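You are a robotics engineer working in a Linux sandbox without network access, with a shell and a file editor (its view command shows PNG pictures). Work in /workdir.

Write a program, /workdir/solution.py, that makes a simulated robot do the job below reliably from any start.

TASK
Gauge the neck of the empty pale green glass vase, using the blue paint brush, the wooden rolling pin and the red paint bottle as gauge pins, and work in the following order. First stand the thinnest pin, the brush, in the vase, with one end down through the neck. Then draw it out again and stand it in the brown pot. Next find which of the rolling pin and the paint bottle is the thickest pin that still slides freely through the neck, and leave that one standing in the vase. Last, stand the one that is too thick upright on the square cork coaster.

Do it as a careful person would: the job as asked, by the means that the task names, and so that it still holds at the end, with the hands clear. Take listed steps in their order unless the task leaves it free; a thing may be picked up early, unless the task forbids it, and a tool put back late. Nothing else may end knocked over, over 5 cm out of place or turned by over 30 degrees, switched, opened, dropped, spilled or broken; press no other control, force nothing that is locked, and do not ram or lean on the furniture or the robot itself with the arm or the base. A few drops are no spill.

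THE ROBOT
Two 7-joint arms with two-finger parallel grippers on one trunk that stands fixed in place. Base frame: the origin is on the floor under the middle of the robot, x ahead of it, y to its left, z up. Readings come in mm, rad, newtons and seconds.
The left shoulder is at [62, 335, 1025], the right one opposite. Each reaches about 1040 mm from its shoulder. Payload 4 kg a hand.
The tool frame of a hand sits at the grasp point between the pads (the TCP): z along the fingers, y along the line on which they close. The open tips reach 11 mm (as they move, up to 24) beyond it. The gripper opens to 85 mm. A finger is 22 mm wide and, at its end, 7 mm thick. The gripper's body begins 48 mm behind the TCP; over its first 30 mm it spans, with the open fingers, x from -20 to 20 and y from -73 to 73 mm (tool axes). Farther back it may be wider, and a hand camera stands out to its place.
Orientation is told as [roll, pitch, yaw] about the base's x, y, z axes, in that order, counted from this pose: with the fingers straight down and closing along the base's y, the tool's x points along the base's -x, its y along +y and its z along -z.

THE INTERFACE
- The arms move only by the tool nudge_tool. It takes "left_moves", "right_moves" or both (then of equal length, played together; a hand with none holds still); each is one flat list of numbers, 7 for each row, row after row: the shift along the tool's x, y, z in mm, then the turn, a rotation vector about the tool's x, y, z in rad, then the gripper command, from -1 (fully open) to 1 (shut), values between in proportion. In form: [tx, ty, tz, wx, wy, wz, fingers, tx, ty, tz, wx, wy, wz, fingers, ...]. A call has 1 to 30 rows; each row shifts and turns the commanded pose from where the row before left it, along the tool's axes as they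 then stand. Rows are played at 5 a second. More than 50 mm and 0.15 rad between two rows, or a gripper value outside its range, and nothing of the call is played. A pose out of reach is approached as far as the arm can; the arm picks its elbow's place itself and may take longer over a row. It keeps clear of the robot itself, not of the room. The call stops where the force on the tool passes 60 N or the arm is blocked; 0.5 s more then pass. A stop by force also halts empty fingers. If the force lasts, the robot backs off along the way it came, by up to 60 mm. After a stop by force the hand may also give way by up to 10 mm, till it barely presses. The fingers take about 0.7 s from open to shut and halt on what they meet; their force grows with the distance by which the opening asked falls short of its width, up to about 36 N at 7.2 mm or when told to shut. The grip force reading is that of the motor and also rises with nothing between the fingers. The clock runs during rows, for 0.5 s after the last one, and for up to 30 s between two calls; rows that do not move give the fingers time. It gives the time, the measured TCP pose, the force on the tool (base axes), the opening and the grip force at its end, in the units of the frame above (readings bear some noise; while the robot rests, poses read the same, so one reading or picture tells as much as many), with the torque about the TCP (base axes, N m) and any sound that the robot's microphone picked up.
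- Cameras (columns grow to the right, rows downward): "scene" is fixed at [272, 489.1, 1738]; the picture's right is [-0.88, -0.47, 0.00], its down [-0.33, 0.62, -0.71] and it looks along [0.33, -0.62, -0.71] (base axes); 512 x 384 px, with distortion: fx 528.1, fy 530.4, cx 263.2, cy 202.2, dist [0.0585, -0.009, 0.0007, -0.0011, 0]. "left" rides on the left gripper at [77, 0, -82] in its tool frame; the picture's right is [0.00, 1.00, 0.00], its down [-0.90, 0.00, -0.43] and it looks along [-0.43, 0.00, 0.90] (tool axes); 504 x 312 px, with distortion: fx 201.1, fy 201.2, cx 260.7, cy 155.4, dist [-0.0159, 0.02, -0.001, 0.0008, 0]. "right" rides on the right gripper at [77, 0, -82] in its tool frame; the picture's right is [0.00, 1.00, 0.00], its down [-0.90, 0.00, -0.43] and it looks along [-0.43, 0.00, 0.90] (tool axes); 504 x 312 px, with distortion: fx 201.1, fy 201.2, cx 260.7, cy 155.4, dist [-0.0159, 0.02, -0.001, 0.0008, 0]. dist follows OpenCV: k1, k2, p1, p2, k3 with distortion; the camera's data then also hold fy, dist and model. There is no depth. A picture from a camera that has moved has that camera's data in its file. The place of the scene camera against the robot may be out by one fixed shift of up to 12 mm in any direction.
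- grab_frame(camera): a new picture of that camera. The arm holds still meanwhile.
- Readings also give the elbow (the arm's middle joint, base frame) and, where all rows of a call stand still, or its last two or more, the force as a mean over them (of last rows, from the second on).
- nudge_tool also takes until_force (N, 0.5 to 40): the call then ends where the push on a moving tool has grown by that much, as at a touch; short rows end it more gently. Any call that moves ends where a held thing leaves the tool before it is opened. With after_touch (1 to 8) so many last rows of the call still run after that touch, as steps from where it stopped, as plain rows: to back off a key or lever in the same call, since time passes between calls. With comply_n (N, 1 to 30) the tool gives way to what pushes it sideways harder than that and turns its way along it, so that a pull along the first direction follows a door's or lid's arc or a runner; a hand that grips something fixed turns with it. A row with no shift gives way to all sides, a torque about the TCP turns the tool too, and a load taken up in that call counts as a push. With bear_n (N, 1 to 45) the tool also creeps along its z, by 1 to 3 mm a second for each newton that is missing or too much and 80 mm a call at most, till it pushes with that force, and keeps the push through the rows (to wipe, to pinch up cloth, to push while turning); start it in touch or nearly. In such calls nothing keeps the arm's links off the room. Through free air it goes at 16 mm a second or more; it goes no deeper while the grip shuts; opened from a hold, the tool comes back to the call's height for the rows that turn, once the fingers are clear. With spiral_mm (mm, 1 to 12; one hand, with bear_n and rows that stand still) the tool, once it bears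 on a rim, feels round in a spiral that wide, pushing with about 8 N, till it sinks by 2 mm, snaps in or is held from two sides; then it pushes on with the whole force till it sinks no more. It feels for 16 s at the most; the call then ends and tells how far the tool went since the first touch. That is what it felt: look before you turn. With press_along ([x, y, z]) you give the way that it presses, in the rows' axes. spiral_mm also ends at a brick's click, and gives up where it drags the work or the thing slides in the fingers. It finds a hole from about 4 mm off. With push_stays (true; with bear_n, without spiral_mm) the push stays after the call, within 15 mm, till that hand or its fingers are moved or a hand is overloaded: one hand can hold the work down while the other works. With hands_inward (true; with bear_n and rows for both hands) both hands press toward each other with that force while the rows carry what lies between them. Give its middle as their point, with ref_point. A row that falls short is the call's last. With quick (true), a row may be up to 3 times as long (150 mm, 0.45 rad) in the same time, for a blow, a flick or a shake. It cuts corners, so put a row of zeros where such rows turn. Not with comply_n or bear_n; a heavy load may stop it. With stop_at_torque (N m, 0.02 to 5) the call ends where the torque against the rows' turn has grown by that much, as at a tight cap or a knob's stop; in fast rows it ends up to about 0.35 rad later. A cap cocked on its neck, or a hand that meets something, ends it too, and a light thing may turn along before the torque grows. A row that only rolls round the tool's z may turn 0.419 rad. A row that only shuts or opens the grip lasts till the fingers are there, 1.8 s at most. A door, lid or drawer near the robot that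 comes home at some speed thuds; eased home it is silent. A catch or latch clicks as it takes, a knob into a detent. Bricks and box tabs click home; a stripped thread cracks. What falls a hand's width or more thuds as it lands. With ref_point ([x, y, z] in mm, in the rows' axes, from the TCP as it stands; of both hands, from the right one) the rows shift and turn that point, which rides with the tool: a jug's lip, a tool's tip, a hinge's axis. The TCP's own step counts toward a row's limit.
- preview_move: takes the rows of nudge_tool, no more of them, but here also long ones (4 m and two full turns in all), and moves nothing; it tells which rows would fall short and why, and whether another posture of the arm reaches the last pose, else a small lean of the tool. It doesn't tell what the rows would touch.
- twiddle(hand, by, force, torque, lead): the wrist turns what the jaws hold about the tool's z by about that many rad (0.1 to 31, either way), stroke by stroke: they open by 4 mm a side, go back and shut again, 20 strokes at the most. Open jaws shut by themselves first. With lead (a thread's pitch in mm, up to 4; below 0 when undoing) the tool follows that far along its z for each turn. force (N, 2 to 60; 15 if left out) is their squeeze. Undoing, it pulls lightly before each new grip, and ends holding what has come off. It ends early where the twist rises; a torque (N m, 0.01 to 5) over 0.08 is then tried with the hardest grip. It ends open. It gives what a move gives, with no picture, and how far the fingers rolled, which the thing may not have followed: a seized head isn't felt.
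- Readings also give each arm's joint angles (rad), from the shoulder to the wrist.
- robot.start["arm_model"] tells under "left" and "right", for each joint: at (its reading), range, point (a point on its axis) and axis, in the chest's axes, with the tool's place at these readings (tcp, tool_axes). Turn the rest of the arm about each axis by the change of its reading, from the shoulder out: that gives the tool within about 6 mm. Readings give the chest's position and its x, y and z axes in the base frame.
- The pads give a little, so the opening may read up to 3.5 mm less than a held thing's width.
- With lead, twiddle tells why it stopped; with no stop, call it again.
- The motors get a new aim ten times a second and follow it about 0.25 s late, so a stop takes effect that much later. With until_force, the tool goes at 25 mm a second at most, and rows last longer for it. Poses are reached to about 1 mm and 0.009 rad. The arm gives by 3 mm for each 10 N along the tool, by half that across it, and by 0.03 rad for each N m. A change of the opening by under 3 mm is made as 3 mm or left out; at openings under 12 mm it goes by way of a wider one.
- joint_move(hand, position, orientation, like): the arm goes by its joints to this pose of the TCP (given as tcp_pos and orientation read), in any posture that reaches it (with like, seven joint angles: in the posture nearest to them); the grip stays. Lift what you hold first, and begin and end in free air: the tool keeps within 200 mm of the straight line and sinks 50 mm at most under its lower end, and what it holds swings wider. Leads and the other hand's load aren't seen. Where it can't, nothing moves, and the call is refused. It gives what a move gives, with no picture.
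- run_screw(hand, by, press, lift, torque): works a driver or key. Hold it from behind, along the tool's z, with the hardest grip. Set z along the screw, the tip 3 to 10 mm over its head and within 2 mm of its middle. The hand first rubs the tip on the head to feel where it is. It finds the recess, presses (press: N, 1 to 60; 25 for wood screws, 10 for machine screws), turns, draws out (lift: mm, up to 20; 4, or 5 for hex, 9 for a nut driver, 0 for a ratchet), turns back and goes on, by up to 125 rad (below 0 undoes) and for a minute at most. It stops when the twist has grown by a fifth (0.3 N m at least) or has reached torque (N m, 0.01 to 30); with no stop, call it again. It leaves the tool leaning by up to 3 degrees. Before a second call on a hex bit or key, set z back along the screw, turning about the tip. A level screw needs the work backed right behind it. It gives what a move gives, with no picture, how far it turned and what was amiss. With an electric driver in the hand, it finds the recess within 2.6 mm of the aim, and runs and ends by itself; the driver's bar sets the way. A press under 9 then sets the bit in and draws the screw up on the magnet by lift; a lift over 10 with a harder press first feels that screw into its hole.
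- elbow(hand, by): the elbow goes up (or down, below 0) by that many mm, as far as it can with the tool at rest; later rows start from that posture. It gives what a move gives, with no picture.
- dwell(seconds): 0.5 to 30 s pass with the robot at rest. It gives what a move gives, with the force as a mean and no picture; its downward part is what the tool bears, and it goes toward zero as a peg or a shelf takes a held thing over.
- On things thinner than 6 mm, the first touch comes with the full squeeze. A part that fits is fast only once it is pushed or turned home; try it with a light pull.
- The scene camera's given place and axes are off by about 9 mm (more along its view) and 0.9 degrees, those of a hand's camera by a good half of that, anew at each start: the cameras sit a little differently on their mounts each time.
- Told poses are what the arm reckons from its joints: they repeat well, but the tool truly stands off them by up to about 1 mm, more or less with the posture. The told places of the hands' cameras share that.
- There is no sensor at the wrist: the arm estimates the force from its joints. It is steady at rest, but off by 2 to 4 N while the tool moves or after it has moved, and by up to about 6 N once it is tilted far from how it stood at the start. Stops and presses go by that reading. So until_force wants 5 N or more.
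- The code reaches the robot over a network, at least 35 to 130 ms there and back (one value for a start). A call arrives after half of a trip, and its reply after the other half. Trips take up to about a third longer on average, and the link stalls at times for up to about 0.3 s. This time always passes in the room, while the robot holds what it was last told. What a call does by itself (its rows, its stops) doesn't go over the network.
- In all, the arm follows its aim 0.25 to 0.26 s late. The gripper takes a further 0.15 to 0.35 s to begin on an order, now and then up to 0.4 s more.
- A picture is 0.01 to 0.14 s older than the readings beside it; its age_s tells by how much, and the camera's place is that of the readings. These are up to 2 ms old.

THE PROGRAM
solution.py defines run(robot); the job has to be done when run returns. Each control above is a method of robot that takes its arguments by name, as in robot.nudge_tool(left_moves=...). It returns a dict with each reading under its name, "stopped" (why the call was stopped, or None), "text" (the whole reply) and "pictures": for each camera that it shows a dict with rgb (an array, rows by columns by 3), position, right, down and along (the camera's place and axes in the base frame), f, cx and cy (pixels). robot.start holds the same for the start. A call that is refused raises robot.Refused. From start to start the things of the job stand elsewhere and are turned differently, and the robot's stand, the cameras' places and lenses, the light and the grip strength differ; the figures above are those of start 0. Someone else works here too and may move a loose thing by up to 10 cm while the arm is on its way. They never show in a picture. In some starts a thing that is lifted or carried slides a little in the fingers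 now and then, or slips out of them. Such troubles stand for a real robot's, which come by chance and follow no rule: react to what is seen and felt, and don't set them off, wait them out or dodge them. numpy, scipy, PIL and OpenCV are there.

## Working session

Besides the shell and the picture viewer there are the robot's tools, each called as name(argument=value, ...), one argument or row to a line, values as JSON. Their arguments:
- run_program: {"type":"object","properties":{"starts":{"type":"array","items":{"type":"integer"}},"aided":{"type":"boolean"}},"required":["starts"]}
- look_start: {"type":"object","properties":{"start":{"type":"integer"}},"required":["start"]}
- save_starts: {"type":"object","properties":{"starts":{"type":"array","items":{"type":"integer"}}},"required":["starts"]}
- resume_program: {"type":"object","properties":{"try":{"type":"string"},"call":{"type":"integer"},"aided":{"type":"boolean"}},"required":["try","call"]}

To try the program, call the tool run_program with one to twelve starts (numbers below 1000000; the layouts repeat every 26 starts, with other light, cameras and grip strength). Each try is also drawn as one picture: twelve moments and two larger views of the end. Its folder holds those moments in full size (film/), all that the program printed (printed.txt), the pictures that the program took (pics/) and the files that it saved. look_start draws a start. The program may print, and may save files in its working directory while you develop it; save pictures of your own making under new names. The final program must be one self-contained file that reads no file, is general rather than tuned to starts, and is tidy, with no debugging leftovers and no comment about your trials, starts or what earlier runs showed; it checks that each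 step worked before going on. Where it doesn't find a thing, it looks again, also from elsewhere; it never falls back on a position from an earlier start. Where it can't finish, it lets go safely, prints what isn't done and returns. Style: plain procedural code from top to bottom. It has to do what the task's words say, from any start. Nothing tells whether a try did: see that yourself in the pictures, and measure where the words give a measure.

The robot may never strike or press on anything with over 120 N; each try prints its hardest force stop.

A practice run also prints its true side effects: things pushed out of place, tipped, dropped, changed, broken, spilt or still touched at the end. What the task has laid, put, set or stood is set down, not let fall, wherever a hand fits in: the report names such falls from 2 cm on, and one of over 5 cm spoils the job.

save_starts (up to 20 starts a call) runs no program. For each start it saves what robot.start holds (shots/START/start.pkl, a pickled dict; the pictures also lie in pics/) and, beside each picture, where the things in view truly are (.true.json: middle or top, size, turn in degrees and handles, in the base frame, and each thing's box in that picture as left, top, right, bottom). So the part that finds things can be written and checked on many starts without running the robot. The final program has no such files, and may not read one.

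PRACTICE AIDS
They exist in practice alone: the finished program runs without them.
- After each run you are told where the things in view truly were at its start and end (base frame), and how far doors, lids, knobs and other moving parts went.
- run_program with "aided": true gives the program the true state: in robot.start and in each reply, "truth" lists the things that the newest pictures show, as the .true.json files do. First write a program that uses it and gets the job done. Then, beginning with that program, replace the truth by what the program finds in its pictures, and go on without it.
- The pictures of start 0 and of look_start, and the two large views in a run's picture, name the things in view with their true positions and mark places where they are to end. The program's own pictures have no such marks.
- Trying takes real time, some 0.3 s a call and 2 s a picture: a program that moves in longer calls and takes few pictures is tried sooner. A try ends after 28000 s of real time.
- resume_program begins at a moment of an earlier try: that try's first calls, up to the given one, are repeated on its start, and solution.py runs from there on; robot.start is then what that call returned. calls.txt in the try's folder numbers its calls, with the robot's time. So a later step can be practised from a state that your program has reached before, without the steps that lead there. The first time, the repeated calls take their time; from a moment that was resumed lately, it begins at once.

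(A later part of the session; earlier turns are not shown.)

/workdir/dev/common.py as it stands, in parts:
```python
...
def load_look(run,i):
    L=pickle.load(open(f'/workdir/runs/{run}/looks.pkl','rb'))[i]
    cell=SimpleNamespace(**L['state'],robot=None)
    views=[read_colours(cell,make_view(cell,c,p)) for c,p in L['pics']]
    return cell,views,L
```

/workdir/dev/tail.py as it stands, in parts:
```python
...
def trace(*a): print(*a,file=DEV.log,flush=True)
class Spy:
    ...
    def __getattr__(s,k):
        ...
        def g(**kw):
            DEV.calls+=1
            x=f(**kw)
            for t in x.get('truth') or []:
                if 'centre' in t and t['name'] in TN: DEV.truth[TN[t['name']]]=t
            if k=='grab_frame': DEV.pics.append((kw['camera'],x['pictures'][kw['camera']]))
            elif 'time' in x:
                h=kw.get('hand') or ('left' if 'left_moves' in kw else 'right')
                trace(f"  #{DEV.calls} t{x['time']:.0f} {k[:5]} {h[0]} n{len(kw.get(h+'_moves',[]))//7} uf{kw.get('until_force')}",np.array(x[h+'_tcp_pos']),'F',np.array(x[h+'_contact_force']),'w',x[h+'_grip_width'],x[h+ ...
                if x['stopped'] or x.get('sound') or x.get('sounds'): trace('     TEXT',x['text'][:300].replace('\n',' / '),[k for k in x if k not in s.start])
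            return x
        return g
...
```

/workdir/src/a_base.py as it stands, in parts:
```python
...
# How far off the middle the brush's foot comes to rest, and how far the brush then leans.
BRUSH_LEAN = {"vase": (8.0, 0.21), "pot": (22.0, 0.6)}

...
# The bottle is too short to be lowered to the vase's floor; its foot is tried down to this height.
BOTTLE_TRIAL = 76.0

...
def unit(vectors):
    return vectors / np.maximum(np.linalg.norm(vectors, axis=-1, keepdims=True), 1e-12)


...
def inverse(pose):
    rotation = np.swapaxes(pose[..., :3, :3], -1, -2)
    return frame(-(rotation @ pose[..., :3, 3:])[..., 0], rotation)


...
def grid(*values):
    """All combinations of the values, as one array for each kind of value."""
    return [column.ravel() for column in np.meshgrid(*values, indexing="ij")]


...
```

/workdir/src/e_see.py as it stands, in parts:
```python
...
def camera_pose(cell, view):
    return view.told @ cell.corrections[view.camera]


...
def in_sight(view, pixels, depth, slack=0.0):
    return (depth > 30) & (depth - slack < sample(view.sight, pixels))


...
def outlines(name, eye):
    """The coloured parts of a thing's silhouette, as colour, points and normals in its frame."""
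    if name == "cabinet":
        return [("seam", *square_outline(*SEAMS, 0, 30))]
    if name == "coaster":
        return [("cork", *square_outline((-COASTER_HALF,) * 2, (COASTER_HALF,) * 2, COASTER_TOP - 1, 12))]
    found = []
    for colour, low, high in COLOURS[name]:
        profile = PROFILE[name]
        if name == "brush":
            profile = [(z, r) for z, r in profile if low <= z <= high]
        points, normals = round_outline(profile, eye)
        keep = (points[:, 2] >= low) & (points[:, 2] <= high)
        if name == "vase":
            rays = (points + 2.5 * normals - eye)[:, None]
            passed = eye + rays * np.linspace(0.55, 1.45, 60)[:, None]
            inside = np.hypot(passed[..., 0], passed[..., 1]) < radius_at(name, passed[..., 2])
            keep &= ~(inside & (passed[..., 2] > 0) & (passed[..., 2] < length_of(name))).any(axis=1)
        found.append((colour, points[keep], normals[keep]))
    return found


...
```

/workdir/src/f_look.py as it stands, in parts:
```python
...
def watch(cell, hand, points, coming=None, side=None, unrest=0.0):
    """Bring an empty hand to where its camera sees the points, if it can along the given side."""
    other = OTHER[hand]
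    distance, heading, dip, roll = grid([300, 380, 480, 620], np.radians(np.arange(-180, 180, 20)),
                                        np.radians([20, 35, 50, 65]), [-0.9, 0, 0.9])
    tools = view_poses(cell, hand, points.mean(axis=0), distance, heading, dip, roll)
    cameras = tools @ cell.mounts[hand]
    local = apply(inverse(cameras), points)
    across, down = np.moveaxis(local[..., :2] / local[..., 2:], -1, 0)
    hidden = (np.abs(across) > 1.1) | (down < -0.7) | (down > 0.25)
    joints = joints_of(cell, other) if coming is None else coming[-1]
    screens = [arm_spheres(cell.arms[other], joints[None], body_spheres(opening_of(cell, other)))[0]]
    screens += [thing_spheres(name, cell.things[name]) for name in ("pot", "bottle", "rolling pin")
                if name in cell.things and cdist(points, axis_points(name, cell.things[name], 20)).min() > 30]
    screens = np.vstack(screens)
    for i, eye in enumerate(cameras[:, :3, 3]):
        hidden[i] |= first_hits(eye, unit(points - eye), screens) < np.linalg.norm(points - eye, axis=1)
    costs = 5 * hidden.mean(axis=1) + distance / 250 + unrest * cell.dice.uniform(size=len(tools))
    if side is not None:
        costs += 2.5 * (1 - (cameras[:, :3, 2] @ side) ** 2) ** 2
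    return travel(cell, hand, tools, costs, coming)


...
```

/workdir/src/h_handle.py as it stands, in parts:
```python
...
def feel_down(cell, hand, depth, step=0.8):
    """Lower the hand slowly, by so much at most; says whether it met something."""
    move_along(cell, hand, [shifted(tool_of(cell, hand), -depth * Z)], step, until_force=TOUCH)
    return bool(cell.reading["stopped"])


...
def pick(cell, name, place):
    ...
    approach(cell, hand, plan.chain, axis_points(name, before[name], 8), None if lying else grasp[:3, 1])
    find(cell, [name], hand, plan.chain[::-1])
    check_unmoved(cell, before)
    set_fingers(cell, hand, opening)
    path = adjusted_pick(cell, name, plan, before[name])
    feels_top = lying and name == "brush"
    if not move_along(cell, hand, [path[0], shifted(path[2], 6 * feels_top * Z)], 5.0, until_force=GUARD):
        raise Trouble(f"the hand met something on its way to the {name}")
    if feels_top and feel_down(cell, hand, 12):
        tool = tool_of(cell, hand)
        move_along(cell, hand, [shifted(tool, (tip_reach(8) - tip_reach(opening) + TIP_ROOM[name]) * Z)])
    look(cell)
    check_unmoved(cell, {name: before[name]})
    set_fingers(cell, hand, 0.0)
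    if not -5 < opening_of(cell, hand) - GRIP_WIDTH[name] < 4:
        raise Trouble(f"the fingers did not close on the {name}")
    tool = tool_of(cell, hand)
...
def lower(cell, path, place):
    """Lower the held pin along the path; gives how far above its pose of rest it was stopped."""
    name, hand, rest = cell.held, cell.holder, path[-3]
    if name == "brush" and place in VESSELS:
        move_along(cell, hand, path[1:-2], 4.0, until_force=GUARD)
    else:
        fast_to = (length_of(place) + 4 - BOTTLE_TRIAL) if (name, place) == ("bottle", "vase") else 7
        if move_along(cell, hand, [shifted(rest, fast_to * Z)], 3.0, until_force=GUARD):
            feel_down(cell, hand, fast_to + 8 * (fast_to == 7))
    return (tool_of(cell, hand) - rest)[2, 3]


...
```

View /workdir/dev/v.png

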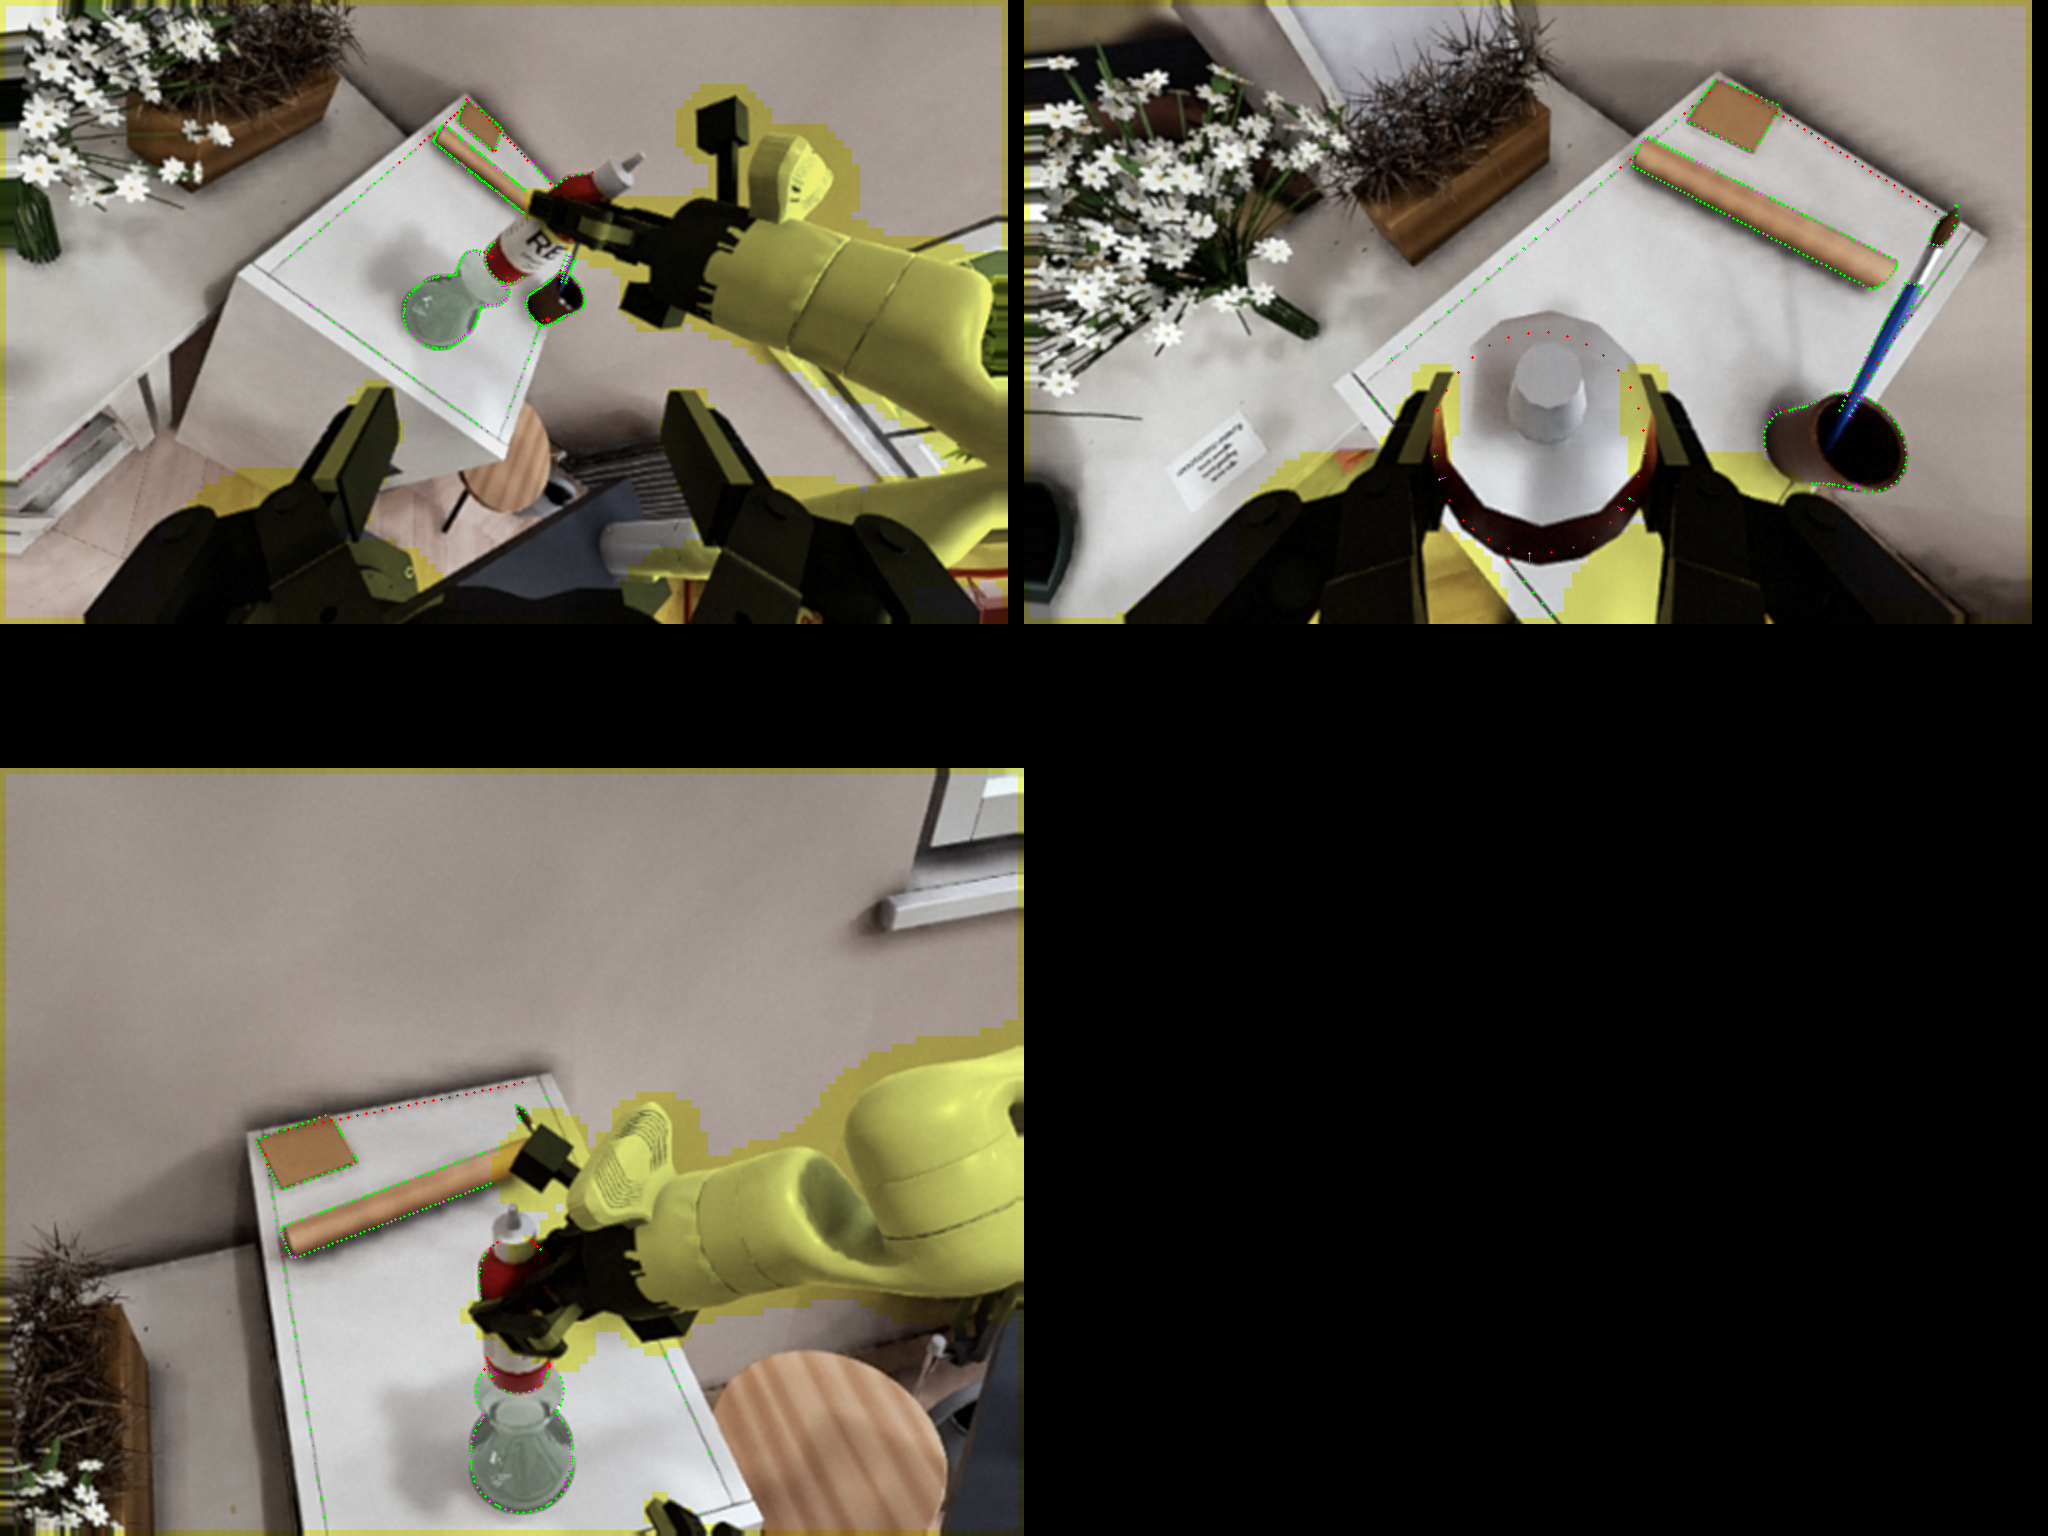

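```bash
cd /workdir; tail -1 runs/008_start0/trace.txt; python - <<'E'
exec(open('/workdir/dev/common.py').read())
cell,views,L=load_look('008_start0',14)
v=views[2];C=inverse(cell.cabinet)@camera_pose(cell,v)
for px in [(893/2,(893-768)/2),(893/2,(928-768)/2),(915/2,(845-768)/2)]:
    r=C[:3,:3]@np.append((np.array(px)-v.centre)/v.focal,1)
    for w in (305,265,225): print(px,C[:3,3]+r*(w-C[0,3])/r[0])
E
python - <<'E'
s=open('/workdir/src/f_look.py').read()
s=s.replace('grid([300, 380, 480, 620], ','grid([300, 380, 480, 620, 780, 950], ')
open('/workdir/src/f_look.py','w').write(s)
s=open('/workdir/src/e_see.py').read()
s=s.replace('''        if name == "vase":
            rays = (points + 2.5 * normals - eye)[:, None]
            passed = eye + rays * np.linspace(0.55, 1.45, 60)[:, None]
''','''        if name in ("vase", "bottle", "pot"):
            passed = (points + 1.5 * normals)[:, None] + unit(points - eye)[:, None] * np.arange(-150, 151, 5)[:, None]
''')
s=s.replace('(depth > 30)','(depth > 60)')
open('/workdir/src/e_see.py','w').write(s)
s=open('/workdir/src/a_base.py').read()
s=s.replace('"vase": (8.0, 0.21)','"vase": (13.0, 0.28)').replace('BOTTLE_TRIAL = 76.0','BOTTLE_TRIAL = 85.0')
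open('/workdir/src/a_base.py','w').write(s)
s=open('/workdir/src/h_handle.py').read()
s=s.replace('feel_down(cell, hand, 12)','feel_down(cell, hand, 16)').replace('8 * (fast_to == 7)','10 * (fast_to == 7)')
open('/workdir/src/h_handle.py','w').write(s)
s=open('/workdir/dev/tail.py').read()
s=s.replace("""x['stopped'] or '', '|'+x['text'] if ('hear' in x['text'] or 'sound' in x['text']) and 0 else '')""","""(x['stopped'] or '')[:130])""")
s=s.replace("""if x['stopped'] or x.get('sound') or x.get('sounds'): trace('     TEXT',x['text'][:300].replace('\\n',' / '),[k for k in x if k not in s.start])""","""for key in x:
                    if key not in s.start and key!='truth': trace('     EXTRA',key,x[key])
                for l in x['text'].split('\\n'):
                    if l.split(':')[0] not in s.start and not l.startswith('stopped'): trace('     TEXT',l[:200])""")
open('/workdir/dev/tail.py','w').write(s)
E
./build.sh dev/tail.py
```

```text
real 187.92161679267883
(446.5, 62.5) [ 305.   -607.35  163.85]
(446.5, 62.5) [ 265.   -577.24  191.45]
(446.5, 62.5) [ 225.   -547.13  219.06]
(446.5, 80.0) [ 305.   -620.25  114.13]
(446.5, 80.0) [ 265.   -589.6   143.83]
(446.5, 80.0) [ 225.   -558.95  173.52]
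(457.5, 38.5) [ 305.   -620.12  222.79]
(457.5, 38.5) [ 265.   -589.47  247.92]
(457.5, 38.5) [ 225.   -558.83  273.05]
```

run_program(
  starts=[0,1,2,3,4,5],
  aided=true,
)

```text
start 0: the program ran to its end; ended at 398 s after 256 calls; force stops 0; side effects: none; picture: runs/009_start0/film.png
truly, at the start (base frame, mm): paint brush middle [686.0, -14.0, 934.0], turned -143.0 degrees; daisy vase top [510.0, 98.0, 935.0], turned -116.0 degrees; pinch pot top [525.0, -130.0, 935.0], turned 143.0 degrees; rolling pin middle [764.0, -127.0, 947.0], turned -124.0 degrees; paint bottle middle [805.0, -281.0, 1016.0], turned -137.0 degrees; cork coaster middle [919.0, -138.0, 932.0], turned 57.0 degrees; daisy vase middle [510.0, 98.0, 998.0], turned -116.0 degrees; glazed pot middle [525.0, -130.0, 965.0], turned 143.0 degrees
truly, at the end (base frame, mm): paint brush middle [570.0, -130.0, 1029.0], turned -1.0 degrees; rolling pin middle [509.0, 97.0, 1075.0], turned 96.0 degrees; paint bottle middle [919.0, -136.0, 1020.0], turned -136.0 degrees; cork coaster middle [919.0, -138.0, 932.0], turned 56.0 degrees; glazed pot middle [525.0, -130.0, 965.0], turned 143.0 degrees; daisy vase middle [510.0, 98.0, 998.0], turned -116.0 degrees; dried heather trough middle [933.0, 226.0, 853.0], turned -45.0 degrees
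True
Trying again: the right arm found no free way.

start 1: the program ran to its end; ended at 459 s after 311 calls; force stops 0; side effects: none; picture: runs/009_start1/film.png
truly, at the start (base frame, mm): paint brush middle [610.0, -58.0, 934.0], turned -124.0 degrees; daisy vase top [571.0, 179.0, 935.0], turned -12.0 degrees; pinch pot top [474.0, 40.0, 935.0], turned 178.0 degrees; rolling pin middle [648.0, -113.0, 947.0], turned -139.0 degrees; paint bottle middle [740.0, -276.0, 1016.0], turned 169.0 degrees; cork coaster middle [828.0, -148.0, 932.0], turned -170.0 degrees; daisy vase middle [571.0, 179.0, 998.0], turned -12.0 degrees; glazed pot middle [474.0, 40.0, 965.0], turned 178.0 degrees; bunch of daisies middle [694.0, 424.0, 948.0], turned -45.0 degrees
truly, at the end (base frame, mm): paint brush middle [427.0, 40.0, 1027.0], turned 179.0 degrees; rolling pin middle [571.0, 180.0, 1075.0], turned -115.0 degrees; paint bottle middle [830.0, -149.0, 1020.0], turned 175.0 degrees; cork coaster middle [828.0, -148.0, 932.0], turned -170.0 degrees; daisy vase middle [571.0, 179.0, 998.0], turned -12.0 degrees; dried heather trough middle [933.0, 226.0, 853.0], turned -45.0 degrees
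True
Trying again: the rolling pin has moved.
Trying again: the rolling pin has moved.
Trying again: the rolling pin has moved.
Trying again: the bottle slipped out of the fingers.

start 2: the program crashed; ended at 177 s after 119 calls; force stops 0; side effects: brush is still touched; picture: runs/009_start2/film.png
truly, at the start (base frame, mm): paint brush middle [650.0, 9.0, 934.0], turned -148.0 degrees; daisy vase top [639.0, 166.0, 935.0], turned -55.0 degrees; pinch pot top [476.0, 12.0, 935.0], turned -177.0 degrees; rolling pin middle [862.0, 38.0, 947.0], turned 144.0 degrees; paint bottle middle [764.0, -187.0, 1016.0], turned 177.0 degrees; cork coaster middle [718.0, -68.0, 932.0], turned 34.0 degrees; glazed pot middle [476.0, 12.0, 965.0], turned -177.0 degrees; daisy vase middle [639.0, 166.0, 998.0], turned -55.0 degrees
truly, at the end (base frame, mm): paint brush middle [694.0, 2.0, 1234.0], turned 154.0 degrees; daisy vase top [639.0, 166.0, 935.0], turned -55.0 degrees; pinch pot top [476.0, 12.0, 935.0], turned -177.0 degrees; rolling pin middle [862.0, 38.0, 947.0], turned 144.0 degrees; paint bottle middle [764.0, -187.0, 1016.0], turned 177.0 degrees; cork coaster middle [718.0, -68.0, 932.0], turned 34.0 degrees; daisy vase middle [639.0, 166.0, 998.0], turned -55.0 degrees; glazed pot middle [476.0, 12.0, 965.0], turned -177.0 degrees
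Trying again: the brush has moved.
Trying again: the right arm refused a move: it found no way there; nothing moved.
Trying again: the right arm refused a move: it found no way there; nothing moved.
Trying again: the right arm refused a move: it found no way there; nothing moved.
Trying again: the right arm refused a move: it found no way there; nothing moved.
Trying again: the right arm refused a move: it found no way there; nothing moved.
Trying again: the right arm refused a move: it found no way there; nothing moved.
Trying again: the right arm refused a move: it found no way there; nothing moved.
Trying again: the right arm refused a move: it found no way there; nothing moved.
Trying again: the right arm refused a move: it found no way there; nothing moved.
Traceback (most recent call last):
  File "solution.py", line 1542, in run
    try: _run(Spy(robot))
         ~~~~^^^^^^^^^^^^
  File "solution.py", line 1482, in run
    insist(cell, stand, "brush", "vase")
    ~~~~~~^^^^^^^^^^^^^^^^^^^^^^^^^^^^^^
  File "solution.py", line 1428, in insist
    raise Trouble("too many mishaps")
<run_path>.Trouble: too many mishaps

start 3: the program ran to its end; ended at 400 s after 278 calls; force stops 0; side effects: none; picture: runs/009_start3/film.png
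truly, at the start (base frame, mm): paint brush middle [678.0, -162.0, 933.0], turned -47.0 degrees; daisy vase top [663.0, 258.0, 935.0], turned -162.0 degrees; pinch pot top [487.0, 131.0, 935.0], turned 131.0 degrees; rolling pin middle [760.0, 73.0, 947.0], turned 82.0 degrees; paint bottle middle [951.0, -46.0, 1016.0], turned -131.0 degrees; cork coaster middle [799.0, -169.0, 932.0], turned -23.0 degrees; glazed pot middle [487.0, 131.0, 965.0], turned 131.0 degrees; daisy vase middle [663.0, 258.0, 998.0], turned -162.0 degrees
truly, at the end (base frame, mm): paint brush middle [462.0, 170.0, 1030.0], turned -58.0 degrees; daisy vase top [663.0, 258.0, 935.0], turned -162.0 degrees; pinch pot top [487.0, 131.0, 935.0], turned 131.0 degrees; rolling pin middle [663.0, 259.0, 1075.0], turned 86.0 degrees; paint bottle middle [800.0, -171.0, 1020.0], turned -156.0 degrees; cork coaster middle [799.0, -169.0, 932.0], turned -23.0 degrees; daisy vase middle [663.0, 258.0, 998.0], turned -162.0 degrees; glazed pot middle [487.0, 131.0, 965.0], turned 131.0 degrees; bunch of daisies middle [765.0, 495.0, 948.0], turned -45.0 degrees
True
Trying again: the brush has moved.
Trying again: the brush has moved.
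Trying again: the rolling pin has moved.
Trying again: the rolling pin has moved.

start 4: the program crashed; ended at 430 s after 375 calls; force stops 0; side effects: brush on the floor; picture: runs/009_start4/film.png
truly, at the start (base frame, mm): paint brush middle [664.0, -20.0, 934.0], turned -130.0 degrees; daisy vase top [636.0, 98.0, 935.0], turned -18.0 degrees; pinch pot top [540.0, 26.0, 935.0], turned 64.0 degrees; rolling pin middle [815.0, 84.0, 947.0], turned 126.0 degrees; paint bottle middle [792.0, -255.0, 1016.0], turned -162.0 degrees; cork coaster middle [832.0, -86.0, 932.0], turned -20.0 degrees; glazed pot middle [540.0, 26.0, 965.0], turned 64.0 degrees; daisy vase middle [636.0, 98.0, 998.0], turned -18.0 degrees
truly, at the end (base frame, mm): daisy vase top [636.0, 98.0, 935.0], turned -18.0 degrees; pinch pot top [540.0, 26.0, 935.0], turned 64.0 degrees; rolling pin middle [815.0, 84.0, 947.0], turned 126.0 degrees; paint bottle middle [792.0, -255.0, 1016.0], turned -162.0 degrees; cork coaster middle [832.0, -86.0, 932.0], turned -20.0 degrees; glazed pot middle [540.0, 26.0, 965.0], turned 64.0 degrees; daisy vase middle [636.0, 98.0, 998.0], turned -18.0 degrees
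Trying again: the brush slipped out of the fingers.
Trying again: the brush was not found.
Trying again: the brush was not found.
Trying again: the brush was not found.
Trying again: the brush was not found.
Trying again: the brush was not found.
Trying again: the brush was not found.
Trying again: the brush was not found.
Trying again: the brush was not found.
Trying again: the brush was not found.
Traceback (most recent call last):
  File "solution.py", line 1542, in run
    try: _run(Spy(robot))
         ~~~~^^^^^^^^^^^^
  File "solution.py", line 1482, in run
    insist(cell, stand, "brush", "vase")
    ~~~~~~^^^^^^^^^^^^^^^^^^^^^^^^^^^^^^
  File "solution.py", line 1428, in insist
    raise Trouble("too many mishaps")
<run_path>.Trouble: too many mishaps

start 5: the program ran to its end; ended at 404 s after 246 calls; force stops 0; side effects: none; picture: runs/009_start5/film.png
truly, at the start (base frame, mm): paint brush middle [608.0, 28.0, 934.0], turned 45.0 degrees; daisy vase top [575.0, 124.0, 935.0], turned -126.0 degrees; pinch pot top [412.0, 112.0, 935.0], turned 124.0 degrees; rolling pin middle [688.0, 29.0, 947.0], turned -131.0 degrees; paint bottle middle [695.0, -114.0, 1016.0], turned -150.0 degrees; cork coaster middle [931.0, -68.0, 932.0], turned -121.0 degrees; glazed pot middle [412.0, 112.0, 965.0], turned 124.0 degrees; daisy vase middle [575.0, 124.0, 998.0], turned -126.0 degrees; bunch of daisies middle [694.0, 495.0, 948.0], turned -45.0 degrees
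truly, at the end (base frame, mm): paint brush middle [435.0, 73.0, 1029.0], turned 122.0 degrees; rolling pin middle [574.0, 125.0, 1075.0], turned -56.0 degrees; paint bottle middle [931.0, -68.0, 1020.0], turned -141.0 degrees; cork coaster middle [931.0, -68.0, 932.0], turned -121.0 degrees; daisy vase middle [575.0, 124.0, 998.0], turned -125.0 degrees; dried heather trough middle [933.0, 297.0, 853.0], turned -45.0 degrees; glazed pot middle [411.0, 113.0, 965.0], turned 124.0 degrees
True
Trying again: the right arm refused a move: it found no way there; nothing moved.
```

```bash
cd /workdir; cat > dev/tr.sh <<'E'
#!/bin/bash
# context around troubles
grep -n -B${2:-8} -A${3:-1} -m${4:-4} '^!  \(stand\|bottle_is\)' runs/$1/trace.txt | cut -c1-${W:-250}
E
chmod +x dev/tr.sh; dev/tr.sh 009_start4 14 12 1; echo; dev/tr.sh 009_start1 9 1 4
```

```text
83-     TEXT right_mean force: [0.31, 0.24, -0.1]
84-     TEXT right joints allow a turn about the tool's z of: [4.014, -3.142]
85-  #60 t104 nudge r n15 uf13.0 [ 622.6  -66.6 1027.5] F [ 0.5  0.8 -1. ] w 7.5 22.0 q [ 0.4  0.6  0.   1.1 -0.1  1.2  0.5] 
86-     EXTRA right joints allow a turn about the tool's z of [4.014, -2.967]
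87-     TEXT right joints allow a turn about the tool's z of: [4.014, -2.967]
88-> carry ['vase'] # 60
89-> watch ['left'] # 60
90-  #61 t108 joint l n0 ufNone [ 500.1  251.5 1172. ] F [-0.2 -0.1 -1.6] w 85.3 0.0 q [-0.5  0.1  0.1  2.2 -1.6  1.3  1.5] 
91-< watch True
92-  #62 t110 joint r n0 ufNone [ 649.2  -22.7 1226.1] F [-1.7  0.9  0.2] w 0.0 17.6 q [0.7 0.4 0.  1.1 0.5 1.1 0.8] stopped (right hand): the held thing left the tool; the commanded pose is now the measured one
93-     EXTRA heard thud
94-     EXTRA stopped (right hand) the held thing left the tool; the commanded pose is now the measured one
95-     TEXT heard: thud
96-!  carry the brush slipped out of the fingers
97:!  stand the brush slipped out of the fingers
98-> back_off ['left'] # 62
99-  #63 t111 nudge l n1 ufNone [ 500.   251.5 1172.1] F [ 0.6  1.3 -1.2] w 85.3 0.0 q [-0.5  0.1  0.1  2.2 -1.6  1.3  1.5] 
100-     EXTRA left_mean force [0.62, 1.23, -1.24]
101-     EXTRA right_mean force [-0.06, 0.29, -1.47]
102-     EXTRA left joints allow a turn about the tool's z of [1.571, -4.538]
103-     EXTRA heard thud, thud
104-     TEXT left_mean force: [0.62, 1.23, -1.24]
105-     TEXT right_mean force: [-0.06, 0.29, -1.47]
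106-     TEXT left joints allow a turn about the tool's z of: [1.571, -4.538]
107-     TEXT heard: thud, thud
108-  #64 t112 nudge l n2 ufNone [ 500.   251.5 1172.1] F [ 0.6  1.2 -1.3] w 85.3 0.0 q [-0.5  0.1  0.1  2.2 -1.6  1.3  1.5] 
109-     EXTRA left_mean force [0.6, 1.22, -1.24]

484-  plan right c0.4 h98 dip15 up e0 r315
485-> watch ['left'] # 207
486-  #208 t343 joint l n0 ufNone [ 457.4  229.4 1326.9] F [0.  0.4 1. ] w 85.2 0.0 q [-0.  -0.2  0.1  1.5 -0.6  1.3  0.1] 
487-  #209 t345 joint l n0 ufNone [ 523.9    9.1 1395.2] F [-0.1  0.5  1.1] w 85.2 0.1 q [ 0.5  0.1 -0.   1.  -0.2  1.2 -0.4] 
488-< watch True
489-  #210 t347 joint r n0 ufNone [ 624.7  -45.5 1179.4] F [-0.1 -0.1 -0.1] w 85.2 0.1 q [ 0.9  0.4 -0.   1.7  1.6  0.9 -2.4] 
490-  #211 t348 joint r n0 ufNone [ 687.3 -231.3 1048.9] F [0.  0.5 2.3] w 85.2 0.1 q [ 0.7  0.7  0.   1.6  1.5  1.3 -2.3] 
491-LOOK 23 #214 1.6s pot [-1,0,1] s0.79 d0.6 | vas [0,0,1] s0.91 d0.4 | coa [-1,0,1] s0.95 d0.5 | bot [-3,0,1] s0.72 d0.5 t0/0 | rol [1,4,3] s0.78 d1.9 t178/90 | bru [1,1,2] s0.74 d6.1 t41/78
492-!  pick the rolling pin has moved
493:!  stand the rolling pin has moved
494-> back_off ['left'] # 214
--
526-> pick ['bottle', 'coaster'] # 221
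527-> plan_pick ['bottle', 'coaster'] # 221
528-  plan right c0.4 h98 dip15 up e0 r315
529-> watch ['left'] # 221
530-  #222 t356 joint l n0 ufNone [ 651.5  -22.3 1287.9] F [-0.7 -0.6  1.1] w 85.2 0.1 q [ 0.2  0.5 -0.1  0.8 -0.6  1.2  0.1] 
531-< watch True
532-  #223 t357 joint r n0 ufNone [ 687.1 -227.7 1048.9] F [-0.7 -0.6  2.2] w 85.2 0.1 q [ 0.7  0.7  0.   1.6  1.5  1.3 -2.3] 
533-LOOK 25 #226 1.6s pot [-1,0,1] s0.84 d0.6 | vas [-1,0,1] s0.97 d0.5 | coa [-1,0,1] s1.00 d0.4 | bot [-2,0,1] s0.65 d0.5 t0/0 | rol [-7,-7,2] s0.90 d2.7 t4/90 | bru [-49,-48,-91] s1.00 d3.5 t90/78
534-!  pick the rolling pin has moved
535:!  stand the rolling pin has moved
536-> back_off ['left'] # 226
--
570-  plan right c0.7 h98 dip30 up e0 r315
571-> watch ['left'] # 233
572-  #234 t364 joint l n0 ufNone [ 542.5  102.4 1299.7] F [ 0.6 -0.5  1.9] w 85.2 0.1 q [-0.   0.2 -0.1  1.2 -0.7  1.4  0.3] 
573-  #235 t366 joint l n0 ufNone [ 408.3  156.9 1276.7] F [-0.2  0.5  0.2] w 85.2 0.1 q [-0.3 -0.1 -0.1  1.6 -0.8  1.5  0.5] 
574-  #236 t369 joint l n0 ufNone [ 378.5  262.5 1220.4] F [0.1 0.6 1.6] w 85.2 0.1 q [-0.9 -0.2  0.   2.3 -1.3  1.6  1.3] 
575-< watch True
576-  #237 t371 joint r n0 ufNone [ 692.7 -234.4 1067. ] F [-1.4  1.2  1.8] w 85.2 0.1 q [ 0.6  0.6  0.   1.4  1.2  1.2 -1.9] 
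577-LOOK 27 #240 1.6s pot [-1,0,1] s0.84 d0.5 | vas [-1,1,1] s0.95 d0.3 | coa [-1,0,1] s0.95 d0.4 | bot [-2,0,1] s0.69 d0.5 t0/0 | rol [-2,0,1] s0.71 d0.5 t0/90 | bru [-2,0,1] s0.79 d1.9 t39/78
578-!  pick the rolling pin has moved
579:!  stand the rolling pin has moved
580-> back_off ['left'] # 240
--
648-     EXTRA right joints allow a turn about the tool's z of [1.222, -4.887]
649-     TEXT left_mean force: [0.23, 0.22, 1.89]
650-     TEXT right_mean force: [-1.03, 1.34, 2.33]
651-     TEXT right joints allow a turn about the tool's z of: [1.222, -4.887]
652-  #261 t391 nudge r n14 uf13.0 [ 739.  -279.  1099.6] F [-0.7  0.7  0. ] w 34.1 1.4 q [ 0.5  0.6  0.   1.3  1.1  1.1 -1.7] stopped in row 14 (right hand): the held thing left the tool; the commanded pose is now the measured one
653-     EXTRA right joints allow a turn about the tool's z of [1.396, -4.887]
654-     EXTRA stopped in row 14 (right hand) the held thing left the tool; the commanded pose is now the measured one
655-     TEXT right joints allow a turn about the tool's z of: [1.396, -4.887]
656-!  pick the bottle slipped out of the fingers
657:!  stand the bottle slipped out of the fingers
658-> back_off ['left'] # 261
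```

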